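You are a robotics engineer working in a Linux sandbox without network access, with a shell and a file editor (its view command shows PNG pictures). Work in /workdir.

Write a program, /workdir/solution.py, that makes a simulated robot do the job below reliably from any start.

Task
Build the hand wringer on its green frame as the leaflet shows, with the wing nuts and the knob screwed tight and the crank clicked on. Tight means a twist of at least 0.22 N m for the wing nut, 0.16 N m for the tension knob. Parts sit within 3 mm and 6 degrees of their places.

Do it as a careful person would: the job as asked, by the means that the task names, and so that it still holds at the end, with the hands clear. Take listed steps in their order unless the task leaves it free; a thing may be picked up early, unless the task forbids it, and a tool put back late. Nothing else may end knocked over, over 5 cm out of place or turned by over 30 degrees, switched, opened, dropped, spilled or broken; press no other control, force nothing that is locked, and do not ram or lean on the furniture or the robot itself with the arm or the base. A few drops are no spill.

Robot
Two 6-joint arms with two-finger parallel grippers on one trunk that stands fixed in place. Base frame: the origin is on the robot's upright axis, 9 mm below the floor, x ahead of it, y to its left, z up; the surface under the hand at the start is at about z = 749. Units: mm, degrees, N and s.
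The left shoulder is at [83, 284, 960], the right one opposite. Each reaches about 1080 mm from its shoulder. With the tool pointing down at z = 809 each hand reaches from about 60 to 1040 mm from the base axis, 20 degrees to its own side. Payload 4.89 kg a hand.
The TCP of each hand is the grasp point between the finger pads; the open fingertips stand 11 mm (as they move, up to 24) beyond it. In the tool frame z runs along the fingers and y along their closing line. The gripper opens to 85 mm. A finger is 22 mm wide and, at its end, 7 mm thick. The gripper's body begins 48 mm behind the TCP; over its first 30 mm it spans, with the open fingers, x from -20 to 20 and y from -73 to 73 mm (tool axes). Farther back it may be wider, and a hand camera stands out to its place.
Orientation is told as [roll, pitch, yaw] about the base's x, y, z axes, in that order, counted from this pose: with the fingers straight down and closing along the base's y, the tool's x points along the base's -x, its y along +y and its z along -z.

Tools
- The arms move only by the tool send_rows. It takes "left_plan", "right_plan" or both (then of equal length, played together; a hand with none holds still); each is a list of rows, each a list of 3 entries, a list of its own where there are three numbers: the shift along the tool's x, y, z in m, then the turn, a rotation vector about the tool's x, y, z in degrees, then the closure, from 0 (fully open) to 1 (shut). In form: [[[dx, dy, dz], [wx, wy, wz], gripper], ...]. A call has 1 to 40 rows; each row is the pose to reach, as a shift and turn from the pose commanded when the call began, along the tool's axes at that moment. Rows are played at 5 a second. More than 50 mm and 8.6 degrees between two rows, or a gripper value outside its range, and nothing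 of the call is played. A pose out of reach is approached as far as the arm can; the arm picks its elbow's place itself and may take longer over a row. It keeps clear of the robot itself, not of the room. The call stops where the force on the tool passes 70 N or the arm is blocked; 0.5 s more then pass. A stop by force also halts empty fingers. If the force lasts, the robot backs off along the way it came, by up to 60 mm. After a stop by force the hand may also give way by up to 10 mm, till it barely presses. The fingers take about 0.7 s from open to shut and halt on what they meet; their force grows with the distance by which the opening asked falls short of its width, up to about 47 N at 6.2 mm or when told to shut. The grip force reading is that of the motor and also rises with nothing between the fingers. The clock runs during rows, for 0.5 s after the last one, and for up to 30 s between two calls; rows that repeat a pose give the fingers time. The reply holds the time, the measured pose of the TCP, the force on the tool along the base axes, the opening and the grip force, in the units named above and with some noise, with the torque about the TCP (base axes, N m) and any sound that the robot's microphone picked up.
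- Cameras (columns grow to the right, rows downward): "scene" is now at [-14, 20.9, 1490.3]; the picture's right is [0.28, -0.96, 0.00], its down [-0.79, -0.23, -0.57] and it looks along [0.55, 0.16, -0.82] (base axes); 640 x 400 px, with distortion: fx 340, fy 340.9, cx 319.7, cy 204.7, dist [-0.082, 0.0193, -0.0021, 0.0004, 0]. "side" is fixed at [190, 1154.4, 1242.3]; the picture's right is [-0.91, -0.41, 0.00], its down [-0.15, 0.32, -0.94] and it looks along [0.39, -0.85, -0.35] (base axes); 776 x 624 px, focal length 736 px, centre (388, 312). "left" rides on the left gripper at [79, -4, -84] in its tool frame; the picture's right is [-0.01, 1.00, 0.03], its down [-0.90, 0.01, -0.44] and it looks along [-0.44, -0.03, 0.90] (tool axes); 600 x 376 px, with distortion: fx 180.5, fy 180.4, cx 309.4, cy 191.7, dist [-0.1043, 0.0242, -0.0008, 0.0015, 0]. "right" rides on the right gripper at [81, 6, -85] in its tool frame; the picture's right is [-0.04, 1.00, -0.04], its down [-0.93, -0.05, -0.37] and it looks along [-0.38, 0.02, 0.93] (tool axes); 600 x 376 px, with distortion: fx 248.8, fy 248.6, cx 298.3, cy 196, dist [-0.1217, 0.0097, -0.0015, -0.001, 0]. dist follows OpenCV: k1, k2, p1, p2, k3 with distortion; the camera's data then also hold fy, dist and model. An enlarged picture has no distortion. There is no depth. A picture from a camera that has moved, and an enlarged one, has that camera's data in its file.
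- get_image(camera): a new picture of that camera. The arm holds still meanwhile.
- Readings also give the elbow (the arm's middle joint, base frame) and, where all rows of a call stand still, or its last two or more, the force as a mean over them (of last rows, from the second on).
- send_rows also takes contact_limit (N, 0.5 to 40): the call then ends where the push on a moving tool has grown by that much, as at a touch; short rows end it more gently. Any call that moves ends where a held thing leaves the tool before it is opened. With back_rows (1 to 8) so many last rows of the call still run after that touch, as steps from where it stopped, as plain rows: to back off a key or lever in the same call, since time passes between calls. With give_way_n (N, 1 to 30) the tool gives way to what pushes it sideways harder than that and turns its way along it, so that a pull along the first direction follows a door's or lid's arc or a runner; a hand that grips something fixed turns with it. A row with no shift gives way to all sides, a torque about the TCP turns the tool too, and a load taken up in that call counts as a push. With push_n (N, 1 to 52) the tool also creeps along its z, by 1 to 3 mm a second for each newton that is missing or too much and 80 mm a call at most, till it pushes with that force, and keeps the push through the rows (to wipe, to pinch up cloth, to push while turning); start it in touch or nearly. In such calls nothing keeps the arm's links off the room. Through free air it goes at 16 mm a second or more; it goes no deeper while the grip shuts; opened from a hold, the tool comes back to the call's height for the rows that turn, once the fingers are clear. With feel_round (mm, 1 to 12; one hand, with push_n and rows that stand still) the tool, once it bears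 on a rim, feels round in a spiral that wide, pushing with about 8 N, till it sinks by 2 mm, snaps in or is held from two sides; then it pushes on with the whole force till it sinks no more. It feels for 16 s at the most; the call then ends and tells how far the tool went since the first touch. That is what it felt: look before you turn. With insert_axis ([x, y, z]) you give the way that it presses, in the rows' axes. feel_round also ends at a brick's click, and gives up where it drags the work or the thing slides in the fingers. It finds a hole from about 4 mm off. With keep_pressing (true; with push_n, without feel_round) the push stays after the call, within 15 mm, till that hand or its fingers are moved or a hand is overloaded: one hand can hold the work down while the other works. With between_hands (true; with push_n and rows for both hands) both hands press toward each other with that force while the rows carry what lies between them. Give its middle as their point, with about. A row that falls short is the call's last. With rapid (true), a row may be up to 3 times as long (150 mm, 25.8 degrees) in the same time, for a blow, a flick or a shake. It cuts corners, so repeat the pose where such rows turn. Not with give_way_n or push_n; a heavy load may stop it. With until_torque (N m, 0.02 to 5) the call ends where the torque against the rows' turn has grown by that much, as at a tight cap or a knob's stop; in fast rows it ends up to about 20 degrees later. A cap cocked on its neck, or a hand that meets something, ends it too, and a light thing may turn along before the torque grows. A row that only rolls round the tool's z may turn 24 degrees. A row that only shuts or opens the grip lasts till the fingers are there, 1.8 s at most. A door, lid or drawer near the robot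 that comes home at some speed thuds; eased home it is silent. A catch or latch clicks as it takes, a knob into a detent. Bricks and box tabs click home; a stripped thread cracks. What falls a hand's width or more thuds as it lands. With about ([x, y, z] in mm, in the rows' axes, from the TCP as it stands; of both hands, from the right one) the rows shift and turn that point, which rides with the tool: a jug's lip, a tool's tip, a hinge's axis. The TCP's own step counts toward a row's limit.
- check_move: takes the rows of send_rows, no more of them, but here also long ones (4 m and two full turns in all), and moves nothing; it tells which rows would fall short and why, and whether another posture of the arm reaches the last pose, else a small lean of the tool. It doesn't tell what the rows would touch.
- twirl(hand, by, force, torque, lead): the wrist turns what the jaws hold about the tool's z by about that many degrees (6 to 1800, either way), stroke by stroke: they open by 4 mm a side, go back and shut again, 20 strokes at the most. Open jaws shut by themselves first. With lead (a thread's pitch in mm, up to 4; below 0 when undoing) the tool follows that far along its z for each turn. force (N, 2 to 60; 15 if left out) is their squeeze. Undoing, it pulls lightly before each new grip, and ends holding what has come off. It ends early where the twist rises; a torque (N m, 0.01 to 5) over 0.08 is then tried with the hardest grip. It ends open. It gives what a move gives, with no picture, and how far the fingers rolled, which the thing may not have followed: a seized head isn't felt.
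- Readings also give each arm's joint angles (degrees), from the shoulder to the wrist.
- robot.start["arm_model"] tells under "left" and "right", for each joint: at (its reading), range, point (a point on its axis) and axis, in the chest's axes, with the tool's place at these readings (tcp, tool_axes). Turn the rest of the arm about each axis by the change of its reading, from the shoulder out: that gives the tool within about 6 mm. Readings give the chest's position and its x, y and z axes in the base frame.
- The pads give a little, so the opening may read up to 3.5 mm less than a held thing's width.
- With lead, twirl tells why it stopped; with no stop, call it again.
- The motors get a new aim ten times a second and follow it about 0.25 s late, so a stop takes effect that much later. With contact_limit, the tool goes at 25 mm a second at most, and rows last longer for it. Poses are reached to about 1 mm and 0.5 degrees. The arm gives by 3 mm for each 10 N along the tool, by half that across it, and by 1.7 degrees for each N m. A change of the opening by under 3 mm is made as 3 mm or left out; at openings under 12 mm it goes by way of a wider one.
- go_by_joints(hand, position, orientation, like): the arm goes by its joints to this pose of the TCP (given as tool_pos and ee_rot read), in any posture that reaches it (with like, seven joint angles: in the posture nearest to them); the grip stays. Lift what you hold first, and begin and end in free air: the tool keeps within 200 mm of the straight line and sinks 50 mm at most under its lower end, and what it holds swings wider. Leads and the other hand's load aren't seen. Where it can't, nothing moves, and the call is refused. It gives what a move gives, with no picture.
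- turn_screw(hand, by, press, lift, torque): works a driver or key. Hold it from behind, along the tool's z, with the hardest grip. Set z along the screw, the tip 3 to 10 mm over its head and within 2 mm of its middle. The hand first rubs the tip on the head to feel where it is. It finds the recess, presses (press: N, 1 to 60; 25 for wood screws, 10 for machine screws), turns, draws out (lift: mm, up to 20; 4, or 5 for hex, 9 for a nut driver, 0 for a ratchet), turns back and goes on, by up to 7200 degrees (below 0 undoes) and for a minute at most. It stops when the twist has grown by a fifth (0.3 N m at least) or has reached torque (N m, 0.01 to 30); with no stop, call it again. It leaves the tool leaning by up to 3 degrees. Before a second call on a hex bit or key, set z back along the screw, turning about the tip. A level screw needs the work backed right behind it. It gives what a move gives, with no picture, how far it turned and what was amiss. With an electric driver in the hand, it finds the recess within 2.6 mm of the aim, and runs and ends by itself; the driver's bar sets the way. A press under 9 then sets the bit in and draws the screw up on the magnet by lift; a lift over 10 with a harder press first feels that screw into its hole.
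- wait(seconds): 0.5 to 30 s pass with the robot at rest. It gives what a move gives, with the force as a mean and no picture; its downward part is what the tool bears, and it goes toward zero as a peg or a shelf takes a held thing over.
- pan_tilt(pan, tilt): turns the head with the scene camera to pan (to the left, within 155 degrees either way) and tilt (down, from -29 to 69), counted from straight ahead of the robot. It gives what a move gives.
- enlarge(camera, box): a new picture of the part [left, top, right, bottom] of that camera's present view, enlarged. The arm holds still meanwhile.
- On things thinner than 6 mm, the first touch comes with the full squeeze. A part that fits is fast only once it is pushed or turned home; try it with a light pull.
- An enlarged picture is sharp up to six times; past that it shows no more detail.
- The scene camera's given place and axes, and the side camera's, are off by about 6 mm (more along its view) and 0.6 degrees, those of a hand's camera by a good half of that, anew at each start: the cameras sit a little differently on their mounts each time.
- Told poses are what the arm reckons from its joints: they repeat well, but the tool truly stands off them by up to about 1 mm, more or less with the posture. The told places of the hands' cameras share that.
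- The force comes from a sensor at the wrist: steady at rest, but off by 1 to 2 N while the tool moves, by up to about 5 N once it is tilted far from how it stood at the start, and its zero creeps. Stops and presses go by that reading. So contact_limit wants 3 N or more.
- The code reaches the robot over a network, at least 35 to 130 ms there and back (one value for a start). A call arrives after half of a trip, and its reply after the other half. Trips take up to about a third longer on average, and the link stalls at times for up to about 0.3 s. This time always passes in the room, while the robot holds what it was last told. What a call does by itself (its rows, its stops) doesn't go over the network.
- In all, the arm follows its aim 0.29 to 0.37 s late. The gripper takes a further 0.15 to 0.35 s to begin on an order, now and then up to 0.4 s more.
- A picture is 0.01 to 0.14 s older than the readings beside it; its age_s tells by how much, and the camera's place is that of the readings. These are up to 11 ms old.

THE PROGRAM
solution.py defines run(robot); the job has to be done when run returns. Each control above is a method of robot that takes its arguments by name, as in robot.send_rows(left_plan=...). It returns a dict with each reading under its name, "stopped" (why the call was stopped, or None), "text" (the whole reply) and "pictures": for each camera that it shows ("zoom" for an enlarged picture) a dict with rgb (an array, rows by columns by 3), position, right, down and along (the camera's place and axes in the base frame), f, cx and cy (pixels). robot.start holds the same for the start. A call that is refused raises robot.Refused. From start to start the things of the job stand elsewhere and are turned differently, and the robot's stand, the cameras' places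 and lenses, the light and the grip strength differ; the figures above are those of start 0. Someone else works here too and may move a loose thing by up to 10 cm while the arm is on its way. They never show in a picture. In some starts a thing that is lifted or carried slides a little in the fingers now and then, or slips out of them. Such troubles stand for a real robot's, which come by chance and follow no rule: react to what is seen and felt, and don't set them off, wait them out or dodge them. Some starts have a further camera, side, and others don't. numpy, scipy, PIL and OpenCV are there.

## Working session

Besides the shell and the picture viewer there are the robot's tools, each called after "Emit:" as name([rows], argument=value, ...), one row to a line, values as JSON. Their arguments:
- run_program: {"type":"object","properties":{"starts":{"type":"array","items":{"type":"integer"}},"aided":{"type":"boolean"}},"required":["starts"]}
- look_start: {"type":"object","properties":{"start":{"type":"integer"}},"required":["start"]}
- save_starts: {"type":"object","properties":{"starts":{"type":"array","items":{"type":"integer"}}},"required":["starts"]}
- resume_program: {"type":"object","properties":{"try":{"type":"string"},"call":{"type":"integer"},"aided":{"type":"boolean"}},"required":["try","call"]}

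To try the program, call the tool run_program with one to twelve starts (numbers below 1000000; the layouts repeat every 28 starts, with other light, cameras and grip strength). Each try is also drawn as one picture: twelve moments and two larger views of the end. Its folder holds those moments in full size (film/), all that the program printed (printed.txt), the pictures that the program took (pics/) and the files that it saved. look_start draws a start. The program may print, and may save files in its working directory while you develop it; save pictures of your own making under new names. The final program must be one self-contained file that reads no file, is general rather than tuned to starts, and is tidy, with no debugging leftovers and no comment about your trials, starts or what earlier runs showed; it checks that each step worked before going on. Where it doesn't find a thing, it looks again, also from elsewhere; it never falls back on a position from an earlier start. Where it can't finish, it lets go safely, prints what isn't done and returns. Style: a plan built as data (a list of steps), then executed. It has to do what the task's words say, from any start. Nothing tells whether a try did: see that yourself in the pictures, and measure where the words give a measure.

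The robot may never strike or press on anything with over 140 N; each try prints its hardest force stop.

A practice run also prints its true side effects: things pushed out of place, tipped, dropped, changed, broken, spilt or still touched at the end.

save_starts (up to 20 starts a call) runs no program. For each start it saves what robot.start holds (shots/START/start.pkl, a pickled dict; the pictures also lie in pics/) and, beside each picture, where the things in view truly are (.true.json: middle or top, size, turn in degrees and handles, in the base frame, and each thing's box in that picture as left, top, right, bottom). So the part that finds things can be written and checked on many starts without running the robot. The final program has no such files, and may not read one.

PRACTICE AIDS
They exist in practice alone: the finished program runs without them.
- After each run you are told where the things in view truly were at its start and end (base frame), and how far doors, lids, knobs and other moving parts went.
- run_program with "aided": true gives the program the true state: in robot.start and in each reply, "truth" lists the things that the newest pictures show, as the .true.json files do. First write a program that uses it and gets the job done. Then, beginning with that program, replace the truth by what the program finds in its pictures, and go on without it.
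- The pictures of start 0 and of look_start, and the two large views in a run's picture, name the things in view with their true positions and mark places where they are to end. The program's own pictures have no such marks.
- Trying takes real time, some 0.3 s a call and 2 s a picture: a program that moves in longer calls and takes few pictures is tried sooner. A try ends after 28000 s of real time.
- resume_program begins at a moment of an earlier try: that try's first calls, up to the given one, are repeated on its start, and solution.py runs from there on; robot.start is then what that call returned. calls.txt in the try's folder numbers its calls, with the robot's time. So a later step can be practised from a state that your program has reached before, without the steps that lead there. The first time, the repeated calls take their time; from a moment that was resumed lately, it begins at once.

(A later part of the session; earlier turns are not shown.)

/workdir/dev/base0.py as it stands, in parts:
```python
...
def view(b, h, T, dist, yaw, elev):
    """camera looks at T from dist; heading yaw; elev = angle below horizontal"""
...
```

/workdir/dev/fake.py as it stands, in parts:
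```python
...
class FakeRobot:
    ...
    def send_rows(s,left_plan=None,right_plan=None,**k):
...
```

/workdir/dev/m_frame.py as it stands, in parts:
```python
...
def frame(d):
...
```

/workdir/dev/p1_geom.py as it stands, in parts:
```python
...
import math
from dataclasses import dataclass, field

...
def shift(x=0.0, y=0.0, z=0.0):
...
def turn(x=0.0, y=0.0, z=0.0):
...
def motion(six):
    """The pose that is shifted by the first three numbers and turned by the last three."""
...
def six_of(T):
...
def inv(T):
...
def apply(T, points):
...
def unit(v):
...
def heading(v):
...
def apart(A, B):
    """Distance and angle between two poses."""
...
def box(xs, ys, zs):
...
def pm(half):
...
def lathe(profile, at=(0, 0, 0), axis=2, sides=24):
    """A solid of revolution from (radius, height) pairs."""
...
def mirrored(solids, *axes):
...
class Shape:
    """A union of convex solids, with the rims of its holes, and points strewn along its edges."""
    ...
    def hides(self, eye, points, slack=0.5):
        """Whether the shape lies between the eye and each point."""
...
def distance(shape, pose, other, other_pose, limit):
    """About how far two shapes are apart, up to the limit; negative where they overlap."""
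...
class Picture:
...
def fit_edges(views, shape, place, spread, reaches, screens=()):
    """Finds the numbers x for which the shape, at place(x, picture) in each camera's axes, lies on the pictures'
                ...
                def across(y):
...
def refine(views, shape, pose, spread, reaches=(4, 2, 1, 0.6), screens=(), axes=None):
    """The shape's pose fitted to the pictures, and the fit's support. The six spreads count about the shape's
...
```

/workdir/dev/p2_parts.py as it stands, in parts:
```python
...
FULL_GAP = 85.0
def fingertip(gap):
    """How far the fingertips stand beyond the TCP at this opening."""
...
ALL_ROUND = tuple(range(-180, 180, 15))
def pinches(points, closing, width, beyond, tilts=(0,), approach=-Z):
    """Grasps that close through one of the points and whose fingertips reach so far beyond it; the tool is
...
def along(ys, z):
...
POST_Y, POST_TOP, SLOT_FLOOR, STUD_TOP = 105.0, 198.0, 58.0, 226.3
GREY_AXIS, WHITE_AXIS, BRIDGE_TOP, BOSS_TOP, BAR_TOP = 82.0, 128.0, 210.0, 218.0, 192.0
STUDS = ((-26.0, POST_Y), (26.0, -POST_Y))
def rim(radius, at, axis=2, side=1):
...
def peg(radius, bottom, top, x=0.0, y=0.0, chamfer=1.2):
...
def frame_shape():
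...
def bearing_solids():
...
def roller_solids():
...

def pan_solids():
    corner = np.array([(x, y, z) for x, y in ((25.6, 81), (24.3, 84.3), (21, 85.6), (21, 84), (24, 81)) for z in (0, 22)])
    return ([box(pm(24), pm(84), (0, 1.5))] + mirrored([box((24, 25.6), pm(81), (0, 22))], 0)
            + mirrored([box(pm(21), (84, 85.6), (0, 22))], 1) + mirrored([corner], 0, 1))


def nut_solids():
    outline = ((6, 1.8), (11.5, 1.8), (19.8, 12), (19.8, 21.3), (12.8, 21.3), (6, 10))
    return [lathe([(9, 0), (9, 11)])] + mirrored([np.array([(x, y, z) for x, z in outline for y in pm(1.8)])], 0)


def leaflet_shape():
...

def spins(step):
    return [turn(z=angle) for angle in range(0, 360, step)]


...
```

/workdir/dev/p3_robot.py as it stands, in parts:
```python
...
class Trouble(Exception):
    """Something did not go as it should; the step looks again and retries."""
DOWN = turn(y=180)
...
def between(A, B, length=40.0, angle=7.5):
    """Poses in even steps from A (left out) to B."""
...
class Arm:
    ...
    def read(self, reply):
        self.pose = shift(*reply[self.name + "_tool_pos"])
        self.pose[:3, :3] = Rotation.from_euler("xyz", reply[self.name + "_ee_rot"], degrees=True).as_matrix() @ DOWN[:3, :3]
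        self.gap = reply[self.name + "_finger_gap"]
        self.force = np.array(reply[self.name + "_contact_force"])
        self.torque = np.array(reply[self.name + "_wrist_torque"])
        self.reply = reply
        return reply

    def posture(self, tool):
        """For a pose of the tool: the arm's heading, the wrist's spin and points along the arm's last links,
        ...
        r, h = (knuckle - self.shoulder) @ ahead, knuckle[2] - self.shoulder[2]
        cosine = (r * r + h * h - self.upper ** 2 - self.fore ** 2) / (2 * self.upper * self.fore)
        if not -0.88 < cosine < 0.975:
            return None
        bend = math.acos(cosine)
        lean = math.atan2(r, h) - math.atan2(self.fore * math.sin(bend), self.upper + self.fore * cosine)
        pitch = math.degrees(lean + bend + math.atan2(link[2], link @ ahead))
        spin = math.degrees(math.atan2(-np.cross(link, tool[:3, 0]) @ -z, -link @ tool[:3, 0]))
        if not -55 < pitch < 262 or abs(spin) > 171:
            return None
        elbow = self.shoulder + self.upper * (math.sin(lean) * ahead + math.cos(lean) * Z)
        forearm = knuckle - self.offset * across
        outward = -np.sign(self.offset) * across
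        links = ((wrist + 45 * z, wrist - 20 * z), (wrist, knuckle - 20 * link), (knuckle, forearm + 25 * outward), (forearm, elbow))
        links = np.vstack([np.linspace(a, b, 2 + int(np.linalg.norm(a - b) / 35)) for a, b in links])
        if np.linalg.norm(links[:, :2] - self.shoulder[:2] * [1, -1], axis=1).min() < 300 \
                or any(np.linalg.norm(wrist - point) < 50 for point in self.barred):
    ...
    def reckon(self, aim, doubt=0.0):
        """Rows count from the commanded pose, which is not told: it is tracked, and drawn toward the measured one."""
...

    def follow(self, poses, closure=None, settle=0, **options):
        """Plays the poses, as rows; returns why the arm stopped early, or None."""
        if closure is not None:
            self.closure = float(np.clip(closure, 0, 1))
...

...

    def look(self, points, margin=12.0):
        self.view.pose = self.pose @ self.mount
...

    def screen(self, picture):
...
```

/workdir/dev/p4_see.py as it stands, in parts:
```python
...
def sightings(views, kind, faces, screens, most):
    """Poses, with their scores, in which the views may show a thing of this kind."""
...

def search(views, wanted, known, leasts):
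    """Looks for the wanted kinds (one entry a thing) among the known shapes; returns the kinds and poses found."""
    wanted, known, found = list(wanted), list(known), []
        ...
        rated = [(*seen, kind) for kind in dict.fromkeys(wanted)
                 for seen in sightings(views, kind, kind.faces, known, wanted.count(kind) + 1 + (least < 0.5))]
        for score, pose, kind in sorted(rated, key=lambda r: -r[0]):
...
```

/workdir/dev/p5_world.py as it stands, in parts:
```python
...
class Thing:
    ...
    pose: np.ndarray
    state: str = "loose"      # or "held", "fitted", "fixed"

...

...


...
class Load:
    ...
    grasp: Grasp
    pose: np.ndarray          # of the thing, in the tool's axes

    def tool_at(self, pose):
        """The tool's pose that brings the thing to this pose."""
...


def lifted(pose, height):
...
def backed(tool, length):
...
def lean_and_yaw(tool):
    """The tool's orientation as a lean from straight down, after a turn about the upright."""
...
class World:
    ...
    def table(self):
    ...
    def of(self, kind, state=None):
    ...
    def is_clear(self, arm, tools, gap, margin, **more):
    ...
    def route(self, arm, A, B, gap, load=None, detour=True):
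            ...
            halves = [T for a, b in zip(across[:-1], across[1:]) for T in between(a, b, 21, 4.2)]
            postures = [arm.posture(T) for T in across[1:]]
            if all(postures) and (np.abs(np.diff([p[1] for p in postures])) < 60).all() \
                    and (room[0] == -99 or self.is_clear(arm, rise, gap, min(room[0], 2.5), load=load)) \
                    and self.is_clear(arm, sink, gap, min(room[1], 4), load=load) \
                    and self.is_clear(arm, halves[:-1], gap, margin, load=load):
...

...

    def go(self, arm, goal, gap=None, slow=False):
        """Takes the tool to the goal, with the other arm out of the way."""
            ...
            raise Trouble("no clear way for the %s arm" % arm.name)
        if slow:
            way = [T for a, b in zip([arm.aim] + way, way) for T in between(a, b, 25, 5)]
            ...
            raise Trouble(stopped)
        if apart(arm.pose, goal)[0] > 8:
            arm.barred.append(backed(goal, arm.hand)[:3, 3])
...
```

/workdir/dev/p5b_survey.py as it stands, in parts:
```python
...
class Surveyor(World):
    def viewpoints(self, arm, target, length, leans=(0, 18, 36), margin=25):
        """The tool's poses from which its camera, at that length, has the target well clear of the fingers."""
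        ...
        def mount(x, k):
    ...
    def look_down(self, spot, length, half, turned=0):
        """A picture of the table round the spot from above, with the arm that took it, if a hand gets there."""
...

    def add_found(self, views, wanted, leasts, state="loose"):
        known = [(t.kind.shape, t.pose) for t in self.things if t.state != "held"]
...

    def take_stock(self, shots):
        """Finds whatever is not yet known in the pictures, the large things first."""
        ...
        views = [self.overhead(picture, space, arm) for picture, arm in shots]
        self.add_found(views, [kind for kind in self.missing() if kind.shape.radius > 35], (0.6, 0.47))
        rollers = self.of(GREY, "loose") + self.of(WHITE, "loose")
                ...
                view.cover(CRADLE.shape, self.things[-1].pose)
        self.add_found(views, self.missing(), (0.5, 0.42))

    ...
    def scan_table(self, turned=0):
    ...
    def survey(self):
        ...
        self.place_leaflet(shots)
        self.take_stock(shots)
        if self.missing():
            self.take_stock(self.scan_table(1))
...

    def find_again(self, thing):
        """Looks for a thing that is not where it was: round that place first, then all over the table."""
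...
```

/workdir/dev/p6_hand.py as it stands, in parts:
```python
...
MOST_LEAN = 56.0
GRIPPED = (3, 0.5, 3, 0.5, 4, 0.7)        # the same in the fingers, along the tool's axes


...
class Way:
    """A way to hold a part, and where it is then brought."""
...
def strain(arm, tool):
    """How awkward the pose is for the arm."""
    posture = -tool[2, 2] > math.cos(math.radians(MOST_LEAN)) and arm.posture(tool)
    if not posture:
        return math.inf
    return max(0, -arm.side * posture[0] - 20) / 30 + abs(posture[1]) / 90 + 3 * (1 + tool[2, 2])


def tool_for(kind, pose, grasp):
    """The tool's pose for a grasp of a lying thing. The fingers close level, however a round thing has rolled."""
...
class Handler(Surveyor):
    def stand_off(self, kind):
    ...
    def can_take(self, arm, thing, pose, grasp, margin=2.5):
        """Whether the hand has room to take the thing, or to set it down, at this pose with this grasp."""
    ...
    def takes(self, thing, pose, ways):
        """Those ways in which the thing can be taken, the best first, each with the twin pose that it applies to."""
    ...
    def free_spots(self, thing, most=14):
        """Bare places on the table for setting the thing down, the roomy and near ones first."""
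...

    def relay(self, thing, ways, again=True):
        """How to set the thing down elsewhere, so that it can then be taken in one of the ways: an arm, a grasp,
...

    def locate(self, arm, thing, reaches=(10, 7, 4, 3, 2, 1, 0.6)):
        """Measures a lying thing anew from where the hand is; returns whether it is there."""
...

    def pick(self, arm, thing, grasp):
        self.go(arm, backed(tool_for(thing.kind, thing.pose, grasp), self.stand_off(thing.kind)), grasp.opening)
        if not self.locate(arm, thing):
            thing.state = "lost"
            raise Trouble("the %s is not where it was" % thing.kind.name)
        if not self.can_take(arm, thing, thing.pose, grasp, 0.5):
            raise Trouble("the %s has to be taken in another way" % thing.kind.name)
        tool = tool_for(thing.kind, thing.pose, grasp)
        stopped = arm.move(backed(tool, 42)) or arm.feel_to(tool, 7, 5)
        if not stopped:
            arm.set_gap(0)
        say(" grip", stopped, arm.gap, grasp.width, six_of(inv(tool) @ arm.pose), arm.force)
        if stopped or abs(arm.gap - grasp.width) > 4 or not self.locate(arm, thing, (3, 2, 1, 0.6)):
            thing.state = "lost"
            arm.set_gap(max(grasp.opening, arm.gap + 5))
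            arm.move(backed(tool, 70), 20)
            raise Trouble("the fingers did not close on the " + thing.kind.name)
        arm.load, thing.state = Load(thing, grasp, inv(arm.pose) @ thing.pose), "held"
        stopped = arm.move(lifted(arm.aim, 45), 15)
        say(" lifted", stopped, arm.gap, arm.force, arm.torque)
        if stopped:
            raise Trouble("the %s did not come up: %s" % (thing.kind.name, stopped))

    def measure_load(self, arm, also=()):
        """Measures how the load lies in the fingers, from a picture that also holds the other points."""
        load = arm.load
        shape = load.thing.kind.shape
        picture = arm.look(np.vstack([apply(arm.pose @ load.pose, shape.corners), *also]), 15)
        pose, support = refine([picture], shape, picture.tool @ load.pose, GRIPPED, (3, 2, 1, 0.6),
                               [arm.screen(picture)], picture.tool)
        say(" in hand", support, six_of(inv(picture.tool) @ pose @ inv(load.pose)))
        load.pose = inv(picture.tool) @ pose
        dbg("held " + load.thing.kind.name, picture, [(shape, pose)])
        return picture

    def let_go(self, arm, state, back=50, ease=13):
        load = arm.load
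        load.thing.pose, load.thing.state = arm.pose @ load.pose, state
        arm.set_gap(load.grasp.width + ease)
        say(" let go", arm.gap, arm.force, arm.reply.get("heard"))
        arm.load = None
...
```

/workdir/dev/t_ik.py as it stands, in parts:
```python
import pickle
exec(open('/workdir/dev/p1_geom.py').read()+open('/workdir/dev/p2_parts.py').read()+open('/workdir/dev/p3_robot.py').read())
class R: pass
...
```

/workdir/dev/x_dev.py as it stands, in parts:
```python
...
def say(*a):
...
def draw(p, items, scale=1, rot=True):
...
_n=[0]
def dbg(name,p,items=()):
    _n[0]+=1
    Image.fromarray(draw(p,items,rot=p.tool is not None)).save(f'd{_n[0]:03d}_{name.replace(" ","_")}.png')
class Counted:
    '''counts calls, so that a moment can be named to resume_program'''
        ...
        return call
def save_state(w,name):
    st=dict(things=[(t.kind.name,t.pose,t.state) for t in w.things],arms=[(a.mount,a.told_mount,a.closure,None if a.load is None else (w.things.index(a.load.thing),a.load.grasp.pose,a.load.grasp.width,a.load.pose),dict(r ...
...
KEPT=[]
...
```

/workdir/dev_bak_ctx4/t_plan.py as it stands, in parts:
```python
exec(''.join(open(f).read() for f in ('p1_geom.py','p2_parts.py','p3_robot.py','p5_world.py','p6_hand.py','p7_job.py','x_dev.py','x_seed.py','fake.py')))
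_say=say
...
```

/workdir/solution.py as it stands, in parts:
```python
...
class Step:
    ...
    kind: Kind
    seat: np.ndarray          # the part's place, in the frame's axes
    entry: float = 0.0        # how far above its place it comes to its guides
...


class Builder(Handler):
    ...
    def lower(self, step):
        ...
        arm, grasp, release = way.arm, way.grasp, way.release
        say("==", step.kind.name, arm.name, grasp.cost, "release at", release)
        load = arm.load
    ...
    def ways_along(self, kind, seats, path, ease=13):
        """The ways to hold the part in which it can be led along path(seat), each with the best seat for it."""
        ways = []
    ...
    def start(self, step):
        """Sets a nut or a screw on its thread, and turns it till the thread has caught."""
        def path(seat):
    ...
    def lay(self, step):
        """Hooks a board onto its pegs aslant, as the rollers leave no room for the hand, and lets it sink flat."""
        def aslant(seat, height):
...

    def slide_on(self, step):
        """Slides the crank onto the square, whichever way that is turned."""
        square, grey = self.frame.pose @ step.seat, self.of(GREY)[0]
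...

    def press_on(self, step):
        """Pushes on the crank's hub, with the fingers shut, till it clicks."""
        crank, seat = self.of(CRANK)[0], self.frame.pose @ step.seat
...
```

View /tmp/a.png

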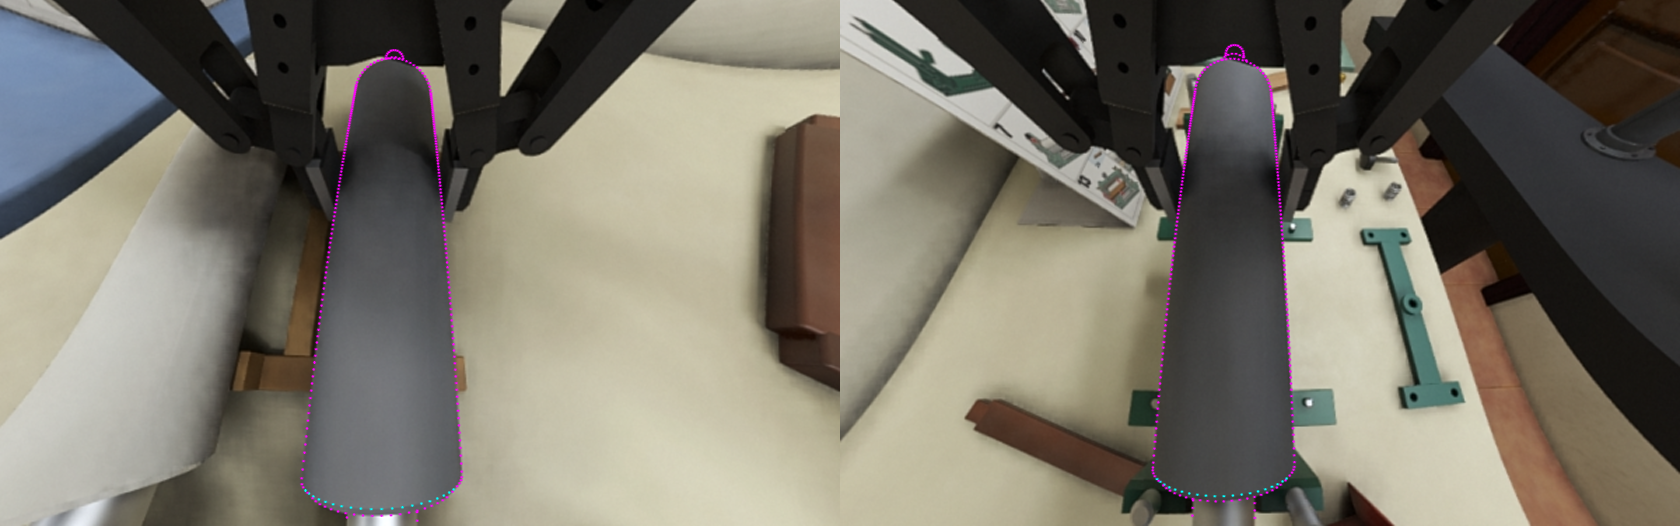

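```bash
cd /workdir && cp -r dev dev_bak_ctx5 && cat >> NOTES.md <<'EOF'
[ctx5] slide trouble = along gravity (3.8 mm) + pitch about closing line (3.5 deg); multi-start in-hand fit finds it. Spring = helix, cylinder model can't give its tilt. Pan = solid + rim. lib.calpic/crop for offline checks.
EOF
cd dev && python3 - <<'EOF'
import re
def sub(f,a,b,n=1):
    s=open(f).read(); assert s.count(a)>=1,(f,a); open(f,'w').write(s.replace(a,b) if n==0 else s.replace(a,b,n))
f='p2_parts.py'
s=open(f).read()
s=s.replace("82.0, 128.0, 210.0, 218.0, 192.0","82.0, 127.5, 210.0, 218.0, 191.0")
a=s.index("def pan_solids"); b=s.index("def nut_solids")
s=s[:a]+'''def pan_outline(inset, z):
    corner = np.array([(19.9, 79.9, z)]) + (6 - inset) * np.array([X, unit(X + Y), Y])
    return np.vstack([corner, corner[::-1] * [-1, 1, 1], corner * [-1, -1, 1], corner[::-1] * [1, -1, 1]])


'''+s[b:]
a=s.index("def spins(step)")
s=s[:a]+'''def spins(step, height=0.0):
    """Turns about z in these steps; with a height, also those of a part of that height turned upside down."""
    flips = [UPRIGHT] + [shift(z=height) @ turn(y=180)] * bool(height)
    return [flip @ turn(z=angle) for flip in flips for angle in range(0, 360, step)]


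UPRIGHT = np.eye(4)


@dataclass(eq=False)
class Kind:
    name: str
    paints: str                   # of its solids, in order; the last one is for all the rest
    shape: Shape
    count: int = 1
    twins: tuple = (UPRIGHT,)     # turns that leave it the same
    faces: tuple = (UPRIGHT,)     # turns from its own axes to the ways in which it lies; it is set down on the first
    tumbled: tuple = ()           # further ways in which it may come to lie
    holds: tuple = ()             # grasps with which it is fitted
    others: tuple = ()            # further grasps, to move it or to turn it over on the table
    raised: float = 0.0           # how far above the table it is kept
    round: bool = False           # whether its turn about its own z is of no account
    wrench: Grasp = None          # the grasp with which it is screwed down
    pitch: float = 0.0

    def __post_init__(self):
        self.faces = [self.resting(face, self.raised) for face in self.faces]
        self.tumbled = [self.resting(face, 0) for face in self.tumbled]

    def resting(self, face, height):
        x, y, _ = apply(face, self.shape.centre)
        return shift(-x, -y, height - apply(face, self.shape.corners)[:, 2].min()) @ face


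LITTLE = (0, -15, 15)
SLIGHT = LITTLE + (-30, 30)
HALFWAY = (-45, 45, -37, 37, -53, 53)

FRAME = Kind("frame", "green", frame_shape())
PAN = Kind(
    "drip pan", "steel", Shape([np.vstack([pan_outline(0, 0), pan_outline(0, 21.7)])], [(pan_outline(2, 21.7), Z)]),
    twins=spins(180),
    holds=pinches(along((22, 10, 35), 15), X, 52, (6,), LITTLE),
    others=pinches(along((0, 45, 65), 15), X, 52, (6,), SLIGHT))
PALE = Kind(
    "pale bearing block", "wood", Shape(bearing_solids(), step=1.0),
    count=2, twins=spins(180), tumbled=[turn(x=90), turn(y=90), turn(x=180)],
    holds=pinches([(0, 0, 9.5)], Y, 23.4, (4.5, 1.5, -0.5), SLIGHT + (-45, 45, -53, 53)),
    others=pinches([(0, 0, 9.5)], Y, 23.4, (4.5, 0), ALL_ROUND) + pinches([(0, 0, 9.5)], X, 36, (4.5, 0), ALL_ROUND))
DARK = Kind(
    "dark bearing block", "brown",
    Shape([solid * [1, 1, -1] + [0, 0, 23] for solid in bearing_solids()] + [peg(5.2, 23, 34, chamfer=2)], step=1.0),
    count=2, twins=spins(180), tumbled=[turn(x=90), turn(y=90), turn(y=143.4)],
    holds=pinches([(0, 0, 17)], Y, 23.4, (4,), SLIGHT),
    others=pinches([(0, 0, 16)], Y, 23.4, (5, 0), ALL_ROUND) + pinches([(0, 0, 16)], X, 36, (5, 0), ALL_ROUND))
SPRING = Kind(
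    "coil spring", "wire", Shape([lathe([(9.2, 0.5), (9.2, 27)])], [rim(6.8, (0, 0, 27)), rim(6.8, (0, 0, 0.5), side=-1)], step=1.0),
    count=2, twins=spins(30, 27.5), tumbled=[turn(x=90)], round=True,
    holds=pinches([(0, 0, 17)], Y, 18.4, (5,), SLIGHT),
    others=pinches([(0, 0, 16)], Y, 18.4, (5, 0, -1.5), ALL_ROUND))
GREY = Kind(
    "grey roller", "grey steel", Shape(roller_solids() + [lathe([(6.3, -139), (6.3, -120.5)], axis=1)]),
    tumbled=[turn(x=0.8)], raised=4.9,
    holds=pinches(along((15, -15, 28), 0), X, 46, (11,), LITTLE))
WHITE = Kind("white roller", "white steel", Shape(roller_solids()), tumbled=[turn(x=0.8)], raised=4.9, holds=GREY.holds)
BAR = Kind(
    "pressure bar", "brown", Shape([box(pm(15), pm(98.4), (0, 12))] + mirrored([box(pm(9.7), (98.4, 115.2), (0, 12))], 1)),
    twins=spins(180, 12), tumbled=[turn(y=90)],
    holds=pinches(along((0, 20, 40), 7), X, 30, (4.5, 2), LITTLE),
    others=pinches(along((60, 80), 7), X, 30, (4.5, 0), SLIGHT))
GUARD = Kind(
    "gear guard", "red",
    Shape([box(pm(31.9), (12.4, 14.9), (0, 107.7)), box(pm(29.4), (-14.9, 12.4), (105.2, 107.7))]
          + mirrored([box((29.4, 31.9), (-14.9, 12.4), (0, 107.7))], 0)),
    tumbled=[turn(x=90), turn(x=-90), turn(y=90), turn(y=-90), turn(x=180)],
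    holds=pinches([(0, 3, 97)], X, 64, (8,), SLIGHT),
    others=pinches([(0, 0, 95), (0, 0, 80)], X, 64, (8, 4), ALL_ROUND) + pinches([(-22, 0, 99), (22, 0, 99)], Y, 29.8, (8,), ALL_ROUND))
BRIDGE = Kind(
    "top bridge", "green",
    Shape([box(pm(13.9), pm(93.6), (0, 12)), lathe([(13, 12), (13, 20)])] + mirrored([box(pm(35.9), (93.6, 116.4), (0, 12))], 1),
          [rim(4.75, (x, y, 12)) for x in pm(26) for y in pm(POST_Y)] + [rim(6.6, (0, 0, 20))]),
    twins=spins(180),
    holds=pinches(along((0, 20, 40), 7), X, 28, (4.5, 2), LITTLE),
    others=pinches(along((60, 75), 7), X, 28, (4.5, 0), SLIGHT))
NUT = Kind(
    "wing nut", "brass", Shape(nut_solids(), [rim(3.9, (0, 0, 0), side=-1), rim(3.9, (0, 0, 11))], step=1.0),
    count=2, twins=spins(180), faces=[UPRIGHT] + [turn(x=90) @ turn(z=roll) for roll in (0, -21, 21)], round=True,
    holds=pinches([(0, 0, 10.5)], X, 39.8, (1.3, -0.2, -1.9, -3.5), (0,) + HALFWAY),
    wrench=pinches([(0, 0, 16.5)], X, 39.8, (8,))[0], pitch=1.25)
KNOB = Kind(
    "tension knob", "black steel",
    Shape([np.vstack([lathe([(20, 49), (20, 60.5)], sides=6), lathe([(10.6, 44.6)], sides=6)]),
           lathe([(3.9, 0), (4.8, 1), (4.8, 44.6)], sides=16)], step=1.0),
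    twins=spins(60), faces=[turn(x=90) @ turn(z=90), turn(x=90)], tumbled=[turn(x=73), turn(x=180)], round=True,
    holds=pinches([(0, 0, 55)], Y, 38, (8,), HALFWAY),
    others=pinches([(0, 0, 55)], Y, 38, (8,), ALL_ROUND) + pinches([(0, 0, 30)], Y, 9.6, (4,), ALL_ROUND),
    wrench=pinches([(0, 0, 55)], Y, 38, (12,))[0], pitch=1.5)
BOARD = Kind(
    "feed board", "wood", Shape([box(pm(26), pm(97), (0, 12))], [rim(4.25, (0, y, 12)) for y in pm(82)]),
    count=2, twins=spins(180),
    holds=pinches(along((0, 15, -15), 7), X, 52, (4.5,)),
    others=pinches(along((30, 50, 70), 7), X, 52, (4.5, 0), SLIGHT))
CRANK = Kind(
    "crank", "red red wood",
    Shape([lathe([(12.8, -23.5), (12.8, 0)], axis=1), box((0, 65.5), (-21.8, -12.2), pm(4.8)),
           lathe([(8.8, -21.8), (13, -32), (13, -76), (9, -82)], (58, 0, 0), axis=1)],
          [(box(pm(5.85), (0,), pm(5.85))[[0, 1, 3, 2]], Y)], step=1.5),
    tumbled=[turn(y=180)],
    holds=[g for side in (-Z, Z) for g in pinches([(58, -45, 0)], X, 26, (10, 7), SLIGHT, side)],
    others=[g for side in (-Z, Z) for g in pinches([(28, -17, 0)], Y, 9.8, (9, 4), SLIGHT, side)])
SQUARE = Shape([box(pm(5.5), (-18.5, 0), pm(5.5)), lathe([(9.9, 0), (9.9, 3.5)], axis=1)], step=0.7)      # the grey roller's end
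STAND = Kind(
    "wooden stand", "wood", Shape([box(pm(26), pm(26), (0, 3.3)), box(pm(20), pm(20), (3.3, 24))]),
    twins=spins(90), faces=[UPRIGHT, turn(x=180)])
CRADLE = Kind("cradle", "wood", Shape([box(pm(20), pm(49), (0, 5))] + mirrored([box(pm(72), (48, 62), (0, 8))], 1)))
LEAFLET = Kind("leaflet", "print", leaflet_shape())
FACING = (FRAME, LEAFLET)      # these face the robot
LOOSE = (GUARD, BRIDGE, CRANK, BOARD, BAR, GREY, WHITE, PAN, KNOB, STAND, DARK, NUT, PALE, SPRING)
'''
s=s.replace('twins=spins(180, 12), tumbled=[turn(y=90)],','twins=spins(180),')
open(f,'w').write(s)
sub('p1_geom.py','from dataclasses import dataclass, field','from dataclasses import dataclass')

f='p3_robot.py'
sub(f,"if not -55 < pitch < 262 or abs(spin) > 171:","if not -55 < pitch < 262:")
s=open(f).read()
a=s.index("    def follow("); b=s.index("    def look(")
s=s[:a]+'''    def halted(self, expected):
        """Whether the last call stopped early, as it might. Any other stop is trouble, and so is a load that is gone."""
        stopped = self.reply["stopped"] or ""
        if self.load and (self.gap < self.load.gap - 4 or "left the tool" in stopped):
            raise Trouble("the %s slipped from the fingers" % self.load.thing.kind.name)
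        if stopped and not expected:
            raise Trouble(stopped)
        return bool(stopped)

    def follow(self, poses, gap=None, settle=0, **stops):
        """Plays the poses, as rows; returns whether one of the stops ended them."""
        if gap is not None:
            self.closure = float(np.clip(1 - gap / FULL_GAP, 0, 1))
        poses = list(poses) + [poses[-1]] * settle
        while poses:
            back, rows = inv(self.aim), []
            for pose in poses[:40]:
                d = six_of(back @ pose)
                if np.linalg.norm(d[3:]) > 165:
                    break
                rows.append([(d[:3] / 1000).tolist(), d[3:].tolist(), self.closure])
            if self.read(self.robot.send_rows(**{self.name + "_plan": rows}, **stops))["stopped"]:
                line = [T for a, b in zip([self.aim] + poses, poses[:len(rows)]) for T in between(a, b, 0.5, 0.5)]
                self.reckon(min(line, key=lambda T: sum(apart(T, self.pose))), 2)
            else:
                self.reckon(poses[len(rows) - 1])
            if self.halted(stops):
                return True
            poses = poses[len(rows):]
            if poses:
                poses = between(self.aim, poses[0], 48, 8.4) + poses[1:]
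        return False

    def move(self, goal, length=40.0, angle=7.5, **options):
        return self.follow(between(self.aim, goal, length, angle), **options)

    def settle_at(self, goal):
        """Goes to a nearby pose, exactly if it is in free air."""
        for _ in range(3):
            self.move(goal, 20, 4, settle=1)
            if apart(self.pose, goal)[0] < 0.7:
                break

    def feel_to(self, goal, limit=6.0, length=3.0):
        """Goes straight to the pose, slowly; returns whether the tool met something on the way."""
        return self.move(goal, length, 1.5, contact_limit=limit)

    def roll(self, angle, step=22.5, pitch=0.0, **stops):
        """Turns the tool about its own axis, along a thread of that pitch; returns whether a stop ended the turn."""
        count = math.ceil(abs(angle) / step)
        for turns in np.array_split(np.full(count, angle / count), math.ceil(count / 40)):
            before = self.spin
            rows = [[[0, 0, pitch * a / 360e3], [0, 0, a], self.closure] for a in turns.cumsum().tolist()]
            stopped = self.read(self.robot.send_rows(**{self.name + "_plan": rows}, **stops))["stopped"]
            done = before - self.spin if stopped else turns.sum()
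            self.reckon(self.aim @ shift(z=pitch * done / 360) @ turn(z=done), 2 if stopped else 0)
            if self.halted(stops):
                return True
        return False

    def set_gap(self, gap):
        self.follow([self.aim], gap)

'''+s[b:]
s=s.replace('''        self.reply = reply
''','''        self.spin = reply[self.name + "_joint angles"][-1]
        self.reply = reply
''')
open(f,'w').write(s)

f='p4_see.py'
sub(f,'def search(views, wanted, known, leasts):','def search(views, wanted, known, leasts, anyhow=False):')
sub(f,'''among the known shapes; returns the kinds and poses found."""''','''among the known shapes, if anyhow then also on their rarer faces;
    returns the kinds and poses found."""''')
sub(f,'sightings(views, kind, kind.faces, known,','sightings(views, kind, kind.faces + kind.tumbled * anyhow, known,')

f='p5_world.py'
sub(f,'''    pose: np.ndarray          # of the thing, in the tool's axes
''','''    pose: np.ndarray          # of the thing, in the tool's axes
    gap: float = 0.0
''')
sub(f,'''# or "held", "fitted", "fixed"''','''# or "held", "lost", "fitted", "fixed"''')
sub(f,'''            postures = [arm.posture(T) for T in across[1:]]
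            if all(postures) and (np.abs(np.diff([p[1] for p in postures])) < 60).all() \\
''','''            postures = [arm.posture(T) for T in across[1:]]
            spins_on_way = [posture[1] for posture in postures if posture]
            if all(postures) and np.abs(spins_on_way).max() < 174 and (np.abs(np.diff(spins_on_way)) < 60).all() \\
''')
sub(f,'def go(self, arm, goal, gap=None, slow=False):','def go(self, arm, goal, gap=None):')
s=open(f).read(); a=s.index("        if slow:"); b=s.index("        if apart(arm.pose, goal)[0] > 8")
open(f,'w').write(s[:a]+"        arm.follow(way or [goal], gap, settle=2)\n"+s[b:])

f='p5b_survey.py'
sub(f,'''    def add_found(self, views, wanted, leasts, state="loose"):''','''    def add_found(self, views, wanted, leasts, anyhow):''')
sub(f,'''search(views, wanted, known, leasts):
            self.things.append(Thing(kind, pose, state))''','''search(views, wanted, known, leasts, anyhow):
            self.things.append(Thing(kind, pose))''')
sub(f,'def take_stock(self, shots):','def take_stock(self, shots, anyhow=True):')
sub(f,'(0.6, 0.47))','(0.6, 0.47), anyhow)')
sub(f,'(0.5, 0.42))','(0.5, 0.42), anyhow)')
sub(f,'''        self.take_stock(shots)
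''','''        self.take_stock(shots, False)
''')
s=open(f).read(); a=s.index("    def find_again")
open(f,'w').write(s[:a]+'''    def find_again(self, kind, spot):
        """Looks for a thing that is not where it was: round that spot first, then all over the table.
        Returns whether it is found."""
        count, half = len(self.of(kind)), kind.shape.radius + 120
        for look in (lambda: self.look_down(spot, 2 * half + 30, 1.6 * half), lambda: self.look_down(spot, 440, 400, 1),
                     self.scan_table, lambda: self.scan_table(1)):
            self.take_stock(look())
            if len(self.of(kind)) > count:
                say("found again", kind.name, self.of(kind)[-1].score, self.of(kind)[-1].centre, self.of(kind)[-1].pose[2, :3])
                return True
        return False
''')

f='p6_hand.py'
sub(f,'''GRIPPED = (3, 0.5, 3, 0.5, 4, 0.7)        # the same in the fingers, along the tool's axes
''','')
sub(f,'''    if not posture:
        return math.inf''','''    if not posture or abs(posture[1]) > 168:
        return math.inf''')
s=open(f).read()
a=s.index("    def relay("); b=s.index("    def locate(")
s=s[:a]+'''    def rests(self, thing, face):
        """Poses on this face in which the thing has room on the table."""
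        for spot, yaw in itertools.product(self.free_spots(thing), range(0, 360, 30)):
            rest = shift(*spot, self.table) @ turn(z=yaw) @ face
            if all(distance(thing.kind.shape, rest, t.kind.shape, t.pose, 10) >= 10 for t in self.things if t is not thing):
                yield rest

    def can_put(self, arm, thing, rest, grasp):
        return strain(arm, rest @ grasp.pose) < math.inf and self.can_take(arm, thing, rest, grasp)

    def relay(self, thing, ways):
        """How to set the thing down elsewhere, so that it can then be taken in one of the ways, or else so that it
        lies free and nearer to upright: a way to take it now, the twin pose that this applies to and the new pose."""
        kind = thing.kind
        choices = [Way(g.cost * 0.3, arm, g) for arm in self.arms for g in (*kind.holds, *kind.others)]
        for face in kind.faces[:1] + [face for face in kind.tumbled if 0.5 > thing.pose[2, 2] < face[2, 2] + 0.1]:
            fit = [way for way in choices if -(face @ way.grasp.pose)[2, 2] > math.cos(math.radians(MOST_LEAN))]
            firsts = list(itertools.islice(self.takes(thing, thing.pose, fit), 40))
            for rest in self.rests(thing, face) if firsts else ():
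                if face is not kind.faces[0] or next(self.takes(thing, rest, ways), None):
                    for way, twin, _ in firsts:
                        if self.can_put(way.arm, thing, rest, way.grasp):
                            return way, twin, rest
        return None

'''+s[b:]
a=s.index("    def pick(")
s=s[:a]+'''    def pick(self, arm, thing, grasp):
        name = thing.kind.name
        self.go(arm, backed(tool_for(thing.kind, thing.pose, grasp), self.stand_off(thing.kind)), grasp.opening)
        if not self.locate(arm, thing):
            thing.state = "lost"
            raise Trouble("the %s is not where it was" % name)
        if not self.can_take(arm, thing, thing.pose, grasp, 0.5):
            raise Trouble("the %s has to be taken in another way" % name)
        tool = tool_for(thing.kind, thing.pose, grasp)
        arm.move(backed(tool, 42))
        touched = arm.feel_to(tool, 7, 5)
        if not touched:
            arm.set_gap(0)
        say(" grip", touched, arm.gap, grasp.width, six_of(inv(tool) @ arm.pose), arm.force)
        if touched or abs(arm.gap - grasp.width) > 4 or not self.locate(arm, thing, (3, 2, 1, 0.6)):
            thing.state = "lost"
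            arm.set_gap(max(grasp.opening, arm.gap + 5))
            arm.move(backed(tool, 70), 20)
            raise Trouble("the fingers did not close on the " + name)
        arm.load, thing.state = Load(thing, grasp, inv(arm.pose) @ thing.pose, arm.gap), "held"
        arm.move(lifted(arm.aim, 45), 15)

    def measure_load(self, arm, also=()):
        """Measures how the load lies in the fingers, where it may have sunk and tilted; returns the picture,
        which also holds the other points."""
        load = arm.load
        shape = load.thing.kind.shape
        picture = arm.look(np.vstack([apply(arm.pose @ load.pose, shape.corners), *also]), 15)
        pads = shift(z=fingertip(arm.gap) - 6)
        ray, down = unit(pads[:3, 3] - arm.mount[:3, 3]), -arm.pose[2, :3]
        if load.thing.kind is SPRING:      # its coils show neither its tilt nor its distance well
            spread, tilts = (0.3, 0.3, 3, 0.05, 0.05, 0.05, 6), (0,)
        else:
            spread, tilts = (1 + 2 * abs(down[0]), 0.5, 3, 0.5, 5, 0.7, 1), (0, -7, 7)
        fits = []
        for sunk, tilt in itertools.product((0, 4), tilts):
            def held(x):
                return shift(*down * sunk) @ pads @ motion(x[:6]) @ turn(y=tilt) @ inv(pads) @ load.pose
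            x, _, support = fit_edges([picture], shape, lambda x, _: inv(arm.mount) @ shift(*ray * x[6]) @ held(x),
                                      spread, (4, 3, 2, 1, 0.6)[not (sunk or tilt):], [arm.screen(picture)])
            fits.append((support - 0.01 * sum(apart(pads, held(x) @ inv(load.pose) @ pads)) ** 0.5, held(x)))
        support, pose = max(fits, key=lambda fit: fit[0])
        say(" in hand", [round(float(f[0]), 2) for f in fits], six_of(inv(pads) @ pose @ inv(load.pose) @ pads), truth(self, load.thing, arm.pose @ pose))
        dbg("held " + load.thing.kind.name, picture, [(shape, picture.tool @ pose)])
        if support > 0.4:
            load.pose = pose
        return picture

    def let_go(self, arm, state, back=50, ease=13):
        load, arm.load = arm.load, None
        load.thing.pose, load.thing.state = arm.pose @ load.pose, state
        arm.set_gap(load.gap + ease)
        say(" let go", arm.gap, arm.force, arm.reply.get("heard"))
        arm.move(backed(arm.aim, back), 15, settle=1)

    def set_down(self, arm, rest):
        load = arm.load
        self.go(arm, load.tool_at(lifted(rest, 25)))
        self.measure_load(arm)
        arm.move(load.tool_at(lifted(rest, 25)))
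        if not arm.feel_to(load.tool_at(lifted(rest, 5)), 5, 5):
            arm.feel_to(load.tool_at(lifted(rest, -1.5)), 4, 1.5)
        say(" set down", six_of(inv(rest) @ arm.pose @ load.pose), arm.force)
        self.let_go(arm, "loose")
        load.thing.pose = rest

    def fetch(self, kind, ways):
        """Gets a part of this kind into a hand in one of the ways, and returns that way."""
        if not ways:
            raise Trouble("no hand gets to the place of the " + kind.name)
        if not self.of(kind, "loose") and not self.find_again(kind, self.frame.centre):
            raise Trouble("no %s is in sight" % kind.name)
        for _ in range(4):
            things = self.of(kind, "loose")
            direct = [(thing, *take) for thing in things for take in itertools.islice(self.takes(thing, thing.pose, ways), 1)]
            if direct:
                thing, way, thing.pose, _ = min(direct, key=lambda d: d[3])
                self.pick(way.arm, thing, way.grasp)
                return way
            for thing in things:
                move = self.relay(thing, ways)
                if move:
                    way, thing.pose, rest = move
                    say("relay", kind.name, way.arm.name, way.grasp.width, way.grasp.cost, six_of(rest))
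                    self.pick(way.arm, thing, way.grasp)
                    self.set_down(way.arm, rest)
                    break
            else:
                break
        raise Trouble("there is no room to take the " + kind.name)

    def free_hand(self, arm):
        """After some trouble: sets down what the hand still holds, and gets it clear of everything."""
        load, arm.load = arm.load, None
        arm.follow([arm.aim], 0 if load else None, settle=3)
        if load and arm.gap > 1.5:
            arm.load, load.gap, thing = load, arm.gap, load.thing
            rests = itertools.chain([thing.pose] * (thing.kind is not NUT), self.rests(thing, thing.kind.faces[0]))
            self.set_down(arm, next((rest for rest in rests if self.can_put(arm, thing, rest, load.grasp)), thing.pose))
            return
        if load:
            load.thing.pose, load.thing.state = arm.pose @ load.pose, "lost"
        elif arm.closure == 1 and arm.gap > 1.5:
            arm.set_gap(arm.gap + 12)
        if not self.is_clear(arm, [arm.aim], FULL_GAP, 8):
            arm.feel_to(backed(arm.aim, 50), 15, 5)
'''
open(f,'w').write(s)
EOF
cat > p7_job.py <<'EOF'


# ---------------------------------------------------------------- the fitting of the parts

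AROUND = tuple(shift(*turn(z=angle)[:3, 0] * radius) for radius, angles in ((1.2, (0, 180, 90, 270)), (2.2, range(30, 360, 60)))
               for angle in angles)
LENGTHWISE = (shift(y=2), shift(y=-2), shift(x=1.2), shift(x=-1.2), turn(z=0.8), turn(z=-0.8), shift(y=4), shift(y=-4))


@dataclass
class Step:
    skill: str
    kind: Kind
    seat: np.ndarray          # the part's place, in the frame's axes
    entry: float = 0.0        # how far from its place it comes to its guides
    slide: float = 0.0        # how far it may be left to slide down them
    nudges: tuple = AROUND    # what to try where it catches on the way
    thread: float = 0.0       # how far above its place its thread begins
    twist: float = 0.0        # with which it is tight, N m

    def __str__(self):
        return "%s the %s" % (self.skill.replace("_", " "), self.kind.name)


class Builder(Handler):
    def ways_down(self, step):
        """The ways to lower the part toward its seat, each with the height at which the hand must let go."""
        seat, ways = self.frame.pose @ step.seat, []
        for arm, grasp in itertools.product(self.arms, step.kind.holds):
            reached = None
            for height in np.r_[step.entry + 60, np.arange(step.entry + 15, step.slide, -12), np.arange(step.slide, -1, -2)]:
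                if not self.is_clear(arm, [lifted(seat, height) @ grasp.pose], grasp.opening, 2.0):
                    break
                reached = height
            if reached is not None and reached <= step.slide:
                cost = grasp.cost + reached / 10 + strain(arm, lifted(seat, reached) @ grasp.pose)
                ways.append(Way(cost, arm, grasp, step.seat, reached))
        return ways

    def ways_along(self, kind, seats, path, ease=13):
        """The ways to hold the part in which it can be led along path(seat), each with the best seat for it."""
        ways = []
        for arm, grasp in itertools.product(self.arms, kind.holds):
            tools = [[self.frame.pose @ pose @ grasp.pose for pose in path(seat)] for seat in seats]
            costs = [max(strain(arm, tool) for tool in way) for way in tools]
            for k in np.argsort(costs):
                if costs[k] < math.inf and self.is_clear(arm, tools[k], grasp.width + ease, 2.0):
                    ways.append(Way(grasp.cost + costs[k], arm, grasp, seats[k]))
                    break
        return ways

    def sight(self, arm, points):
        """Measures the load and the frame in one picture; returns the frame's pose as this hand sees it."""
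        picture = self.measure_load(arm, [points])
        screens = self.screens(picture, arm, self.frame) + [(arm.load.thing.kind.shape, picture.tool @ arm.load.pose)]
        pose, support = refine([picture], FRAME.shape, self.frame.pose, (1, 1, 0.7, 0.05, 0.05, 0.1), (2, 1, 0.6), screens)
        say(" guide", support, six_of(inv(self.frame.pose) @ pose))
        return pose if support > 0.4 else self.frame.pose

    def feed(self, arm, step, seat, end, near, back=Z):
        """Leads the load into its guides, from the entry toward the end (both are distances from the seat), till it
        meets something. Where that is not yet near, it is nudged and tried again. Returns the distance reached."""
        load, start = arm.load, step.entry + 4
        limit = 4.5 if load.thing.kind.shape.radius > 70 else 10

        def at(way):
            return load.tool_at(seat @ shift(*back * way) @ nudge)
        for nudge in (UPRIGHT, *step.nudges):
            arm.settle_at(at(start))
            ways = [start]
            while ways[-1] > end:
                ways.append(max(end, ways[-1] - (5 if 30 < ways[-1] < step.entry - 10 else 1.8)))
            touched = arm.follow([at(way) for way in ways[1:]], contact_limit=limit)
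            reached = back @ (inv(seat) @ arm.pose @ load.pose)[:3, 3]
            say(" feed", touched, six_of(inv(seat) @ arm.pose @ load.pose), arm.force, arm.torque, arm.reply.get("heard"))
            if reached < near:
                return reached
            start = min(start, reached + 4)
            arm.move(at(start), 5)
            self.measure_load(arm)
        arm.move(at(step.entry + 15), 10)
        raise Trouble("the %s catches %.0f mm from its place" % (step.kind.name, reached))

    def sits(self, arm, thing, seat):
        """Whether the hand's camera shows the thing in this place."""
        shape = thing.kind.shape
        picture = arm.look(apply(seat, shape.corners))
        screens = self.screens(picture, arm, thing)
        ray = unit(apply(seat, shape.centre) - picture.pose[:3, 3])
        pose, support = refine([picture], shape, seat, (1, 1, 0.3, 0.3, 0.3, 0.5), (2.5, 1.5, 1, 0.6), screens)
        off = np.linalg.norm(np.cross(apply(pose - seat, shape.corners), ray), axis=1).max()
        say(" seated", support, off, six_of(inv(seat) @ pose), truth(self, thing, seat))
        dbg("seated " + thing.kind.name, picture, [(shape, pose)])
        return support > 0.6 and off < 3

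    def confirm(self, arm, thing, seat):
        thing.pose = seat
        if not self.sits(arm, thing, seat):
            thing.state = "lost"
            raise Trouble("the %s does not show in its place" % thing.kind.name)

    def lower(self, step):
        """Lowers a part into its guides, from above."""
        way = self.fetch(step.kind, self.ways_down(step))
        arm, load, seat = way.arm, way.arm.load, self.frame.pose @ step.seat
        say("==", step.kind.name, arm.name, way.grasp.cost, "release at", way.release)
        self.go(arm, load.tool_at(lifted(seat, step.entry + 14 + 0.1 * step.kind.shape.radius)))
        mouth = apply(lifted(seat, step.entry - 15), step.kind.shape.corners)
        seen = self.sight(arm, mouth + np.sign(mouth - mouth.mean(0)) * 15) @ step.seat
        reached = self.feed(arm, step, seen, way.release or -2, way.release + (10 if way.release else 2.2))
        self.let_go(arm, "fitted", max(50, step.entry + 20 - reached))
        self.confirm(arm, load.thing, seat)

    def start(self, step):
        """Sets a nut or a screw on its thread, and turns it till the thread has caught."""
        def path(seat):
            return [lifted(seat, step.entry + 30)] + [lifted(seat, step.thread - 2) @ turn(z=-a) for a in (0, 25, 50)]
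        way = self.fetch(step.kind, self.ways_along(step.kind, [step.seat @ spin for spin in spins(20)], path))
        arm, load = way.arm, way.arm.load
        say("==", step.kind.name, arm.name, way.grasp.cost, lean_and_yaw(self.frame.pose @ way.seat @ way.grasp.pose))
        self.go(arm, load.tool_at(lifted(self.frame.pose @ way.seat, step.entry + 14)))
        seat = self.sight(arm, apply(self.frame.pose @ step.seat, box(pm(40), pm(40), (-10, step.entry)))) @ way.seat
        reached = self.feed(arm, step, seat, step.thread - 5, step.thread + (2.5 if step.kind is NUT else 10.5))
        here = arm.pose @ load.pose
        arm.follow([load.tool_at(lifted(seat, reached - 1.5) @ turn(z=-angle)) for angle in range(0, 51, 5)])
        say(" turned", six_of(inv(seat) @ arm.pose @ load.pose), arm.force, arm.torque)
        self.let_go(arm, "fitted")

    def gauge(self, arm, thing, seat):
        """Measures how a nut or a screw stands on its thread; returns its height above its seat."""
        picture = arm.look(thing.corners)
        pose, support = refine([picture], thing.kind.shape, thing.pose, (0.5, 0.5, 3, 0.1, 0.1, 8), (4, 3, 2, 1, 0.6),
                               self.screens(picture, arm, thing))
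        say(" seen", support, six_of(inv(seat) @ pose), truth(self, thing, pose))
        dbg("gauge", picture, [(thing.kind.shape, pose)])
        if support < 0.4:
            thing.state = "lost"
            raise Trouble("the %s does not show on its thread" % thing.kind.name)
        thing.pose = pose
        return pose[2, 3] - seat[2, 3]

    def tighten(self, step):
        """Turns a nut or a screw down, stroke by stroke, till the wrist feels well over the twist that it needs."""
        kind, seat = step.kind, self.frame.pose @ step.seat
        thing = min(self.of(kind, "fitted"), key=lambda t: apart(t.pose, seat)[0])
        grasp, period = kind.wrench, 360 / len(kind.twins)
        arm = min(self.arms, key=lambda arm: min(strain(arm, seat @ spin @ grasp.pose) for spin in spins(30)))

        def first_grip():
            tools = [thing.pose @ twin @ grasp.pose for twin in kind.twins]
            return max((tool for tool in tools if strain(arm, tool) < math.inf), key=lambda tool: arm.posture(tool)[1])
        thing.pose = lifted(seat, thing.pose[2, 3] - seat[2, 3]) @ turn(z=heading((inv(seat) @ thing.pose)[:3, 0]))
        self.go(arm, backed(first_grip(), 45), grasp.opening)
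        height = self.gauge(arm, thing, seat)
        arm.move(backed(first_grip(), 25))
        if arm.feel_to(first_grip(), 7, 5):
            raise Trouble("the fingers do not get round the " + kind.name)
        def st(n): say(n,six_of(inv(seat)@arm.pose@inv(grasp.pose)),'F',arm.force,'T',arm.torque,'gap',arm.gap,arm.spin,arm.reply['clock'],(arm.reply['stopped'] or '')[:60],arm.reply.get('heard',''))
        for stroke in range(30):
            rest = arm.torque[2]
            arm.set_gap(0)
            angle = arm.spin + 135
            slow = height - kind.pitch * angle / 360 < 0.5
            seated = arm.roll(angle, 5 if slow else 22.5 if kind is NUT else 12, kind.pitch, until_torque=0.1)
            st(" turn")
            while seated and arm.torque[2] - rest < 1.55 * step.twist and arm.spin > -168:
                arm.roll(2)
                st(" more")
            tight = arm.torque[2] - rest >= 1.55 * step.twist
            thing.pose = arm.aim @ inv(grasp.pose)
            arm.set_gap(grasp.opening)
            if tight:
                break
            arm.roll(-period * ((168 - arm.spin) // period))
            height = self.gauge(arm, thing, seat) if stroke % 3 == 2 or kind is KNOB else thing.pose[2, 3] - seat[2, 3]
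        arm.move(backed(arm.aim, 50), 15, settle=1)
        height = self.gauge(arm, thing, seat)
        if not tight or height > (1.5 if kind is NUT else 99):
            raise Trouble("the %s is not screwed down" % kind.name)

    def lay(self, step):
        """Hooks a board onto its pegs aslant, as the rollers leave no room for the hand, and lets it sink flat."""
        def aslant(seat, height):
            return lifted(seat, step.entry + height) @ turn(y=slant)
        for slant in range(14, 30, 2):
            ways = self.ways_along(BOARD, [step.seat], lambda seat: [aslant(seat, -3), aslant(seat, 8), aslant(seat, 8) @ shift(z=40)], 6)
            if ways:
                break
        way = self.fetch(BOARD, ways)
        arm, load, seat = way.arm, way.arm.load, self.frame.pose @ step.seat
        say("==", step.kind.name, arm.name, way.grasp.cost, slant)
        self.go(arm, backed(load.tool_at(aslant(seat, 8)), 40))
        seen = self.sight(arm, self.frame.corners) @ step.seat
        arm.move(load.tool_at(aslant(seen, 8)), 10)
        arm.settle_at(load.tool_at(aslant(seen, 4)))
        touched = arm.feel_to(load.tool_at(aslant(seen, -5)), 4, 1)
        say(" touch", touched, six_of(inv(lifted(seen, step.entry)) @ arm.pose @ load.pose), arm.force, arm.torque)
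        dbg("hooked", arm.look(apply(seat, BOARD.shape.corners)))
        self.let_go(arm, "fitted", 70, 6)
        load.thing.pose = seat
        self.sits(arm, load.thing, seat)

    def square_pose(self, picture, pose, screens, angles=(0,)):
        fits = [refine([picture], SQUARE, pose @ turn(y=angle), (0.7, 1, 0.7, 0.1, 6, 0.1), (2, 1.2, 0.7, 0.4), screens, pose) for angle in angles]
        best = max(fits, key=lambda fit: fit[1])
        say(" square", [round(float(f[1]), 2) for f in fits], six_of(inv(pose) @ best[0]))
        dbg("square", picture, [(SQUARE, best[0])])
        return best

    def slide_on(self, step):
        """Slides the crank onto the square, whichever way that is turned."""
        square, grey = self.frame.pose @ step.seat, self.of(GREY)[0]
        views = [(arm, tool) for arm in self.arms for tool in self.viewpoints(arm, square[:3, 3], 200, (20, 35, 50))]
        arm, tool = min(views, key=lambda v: apply(inv(square) @ v[1], v[0].mount[:3, 3])[1] + 10 * strain(*v))
        self.go(arm, tool, FULL_GAP)
        picture = arm.look(apply(square, SQUARE.corners))
        square, _ = self.square_pose(picture, square, self.screens(picture, arm, grey), range(-45, 45, 10))
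        seats = [inv(self.frame.pose) @ square @ turn(y=angle) for angle in range(0, 360, 90)]
        way = self.fetch(CRANK, self.ways_along(CRANK, seats, lambda seat: [seat @ shift(y=-y) for y in (0, 20, 40)]))
        arm, load, seat = way.arm, way.arm.load, self.frame.pose @ way.seat
        say("==", step.kind.name, arm.name, way.grasp.cost, six_of(way.seat))
        self.go(arm, load.tool_at(seat @ shift(y=-40)))
        picture = self.measure_load(arm, [apply(seat, SQUARE.corners)])
        seat, _ = self.square_pose(picture, seat, self.screens(picture, arm, grey) + [(CRANK.shape, picture.tool @ load.pose)])
        self.feed(arm, step, seat, 0, 12, -Y)
        dbg("on", arm.look(apply(seat, CRANK.shape.corners)))
        self.let_go(arm, "fitted")
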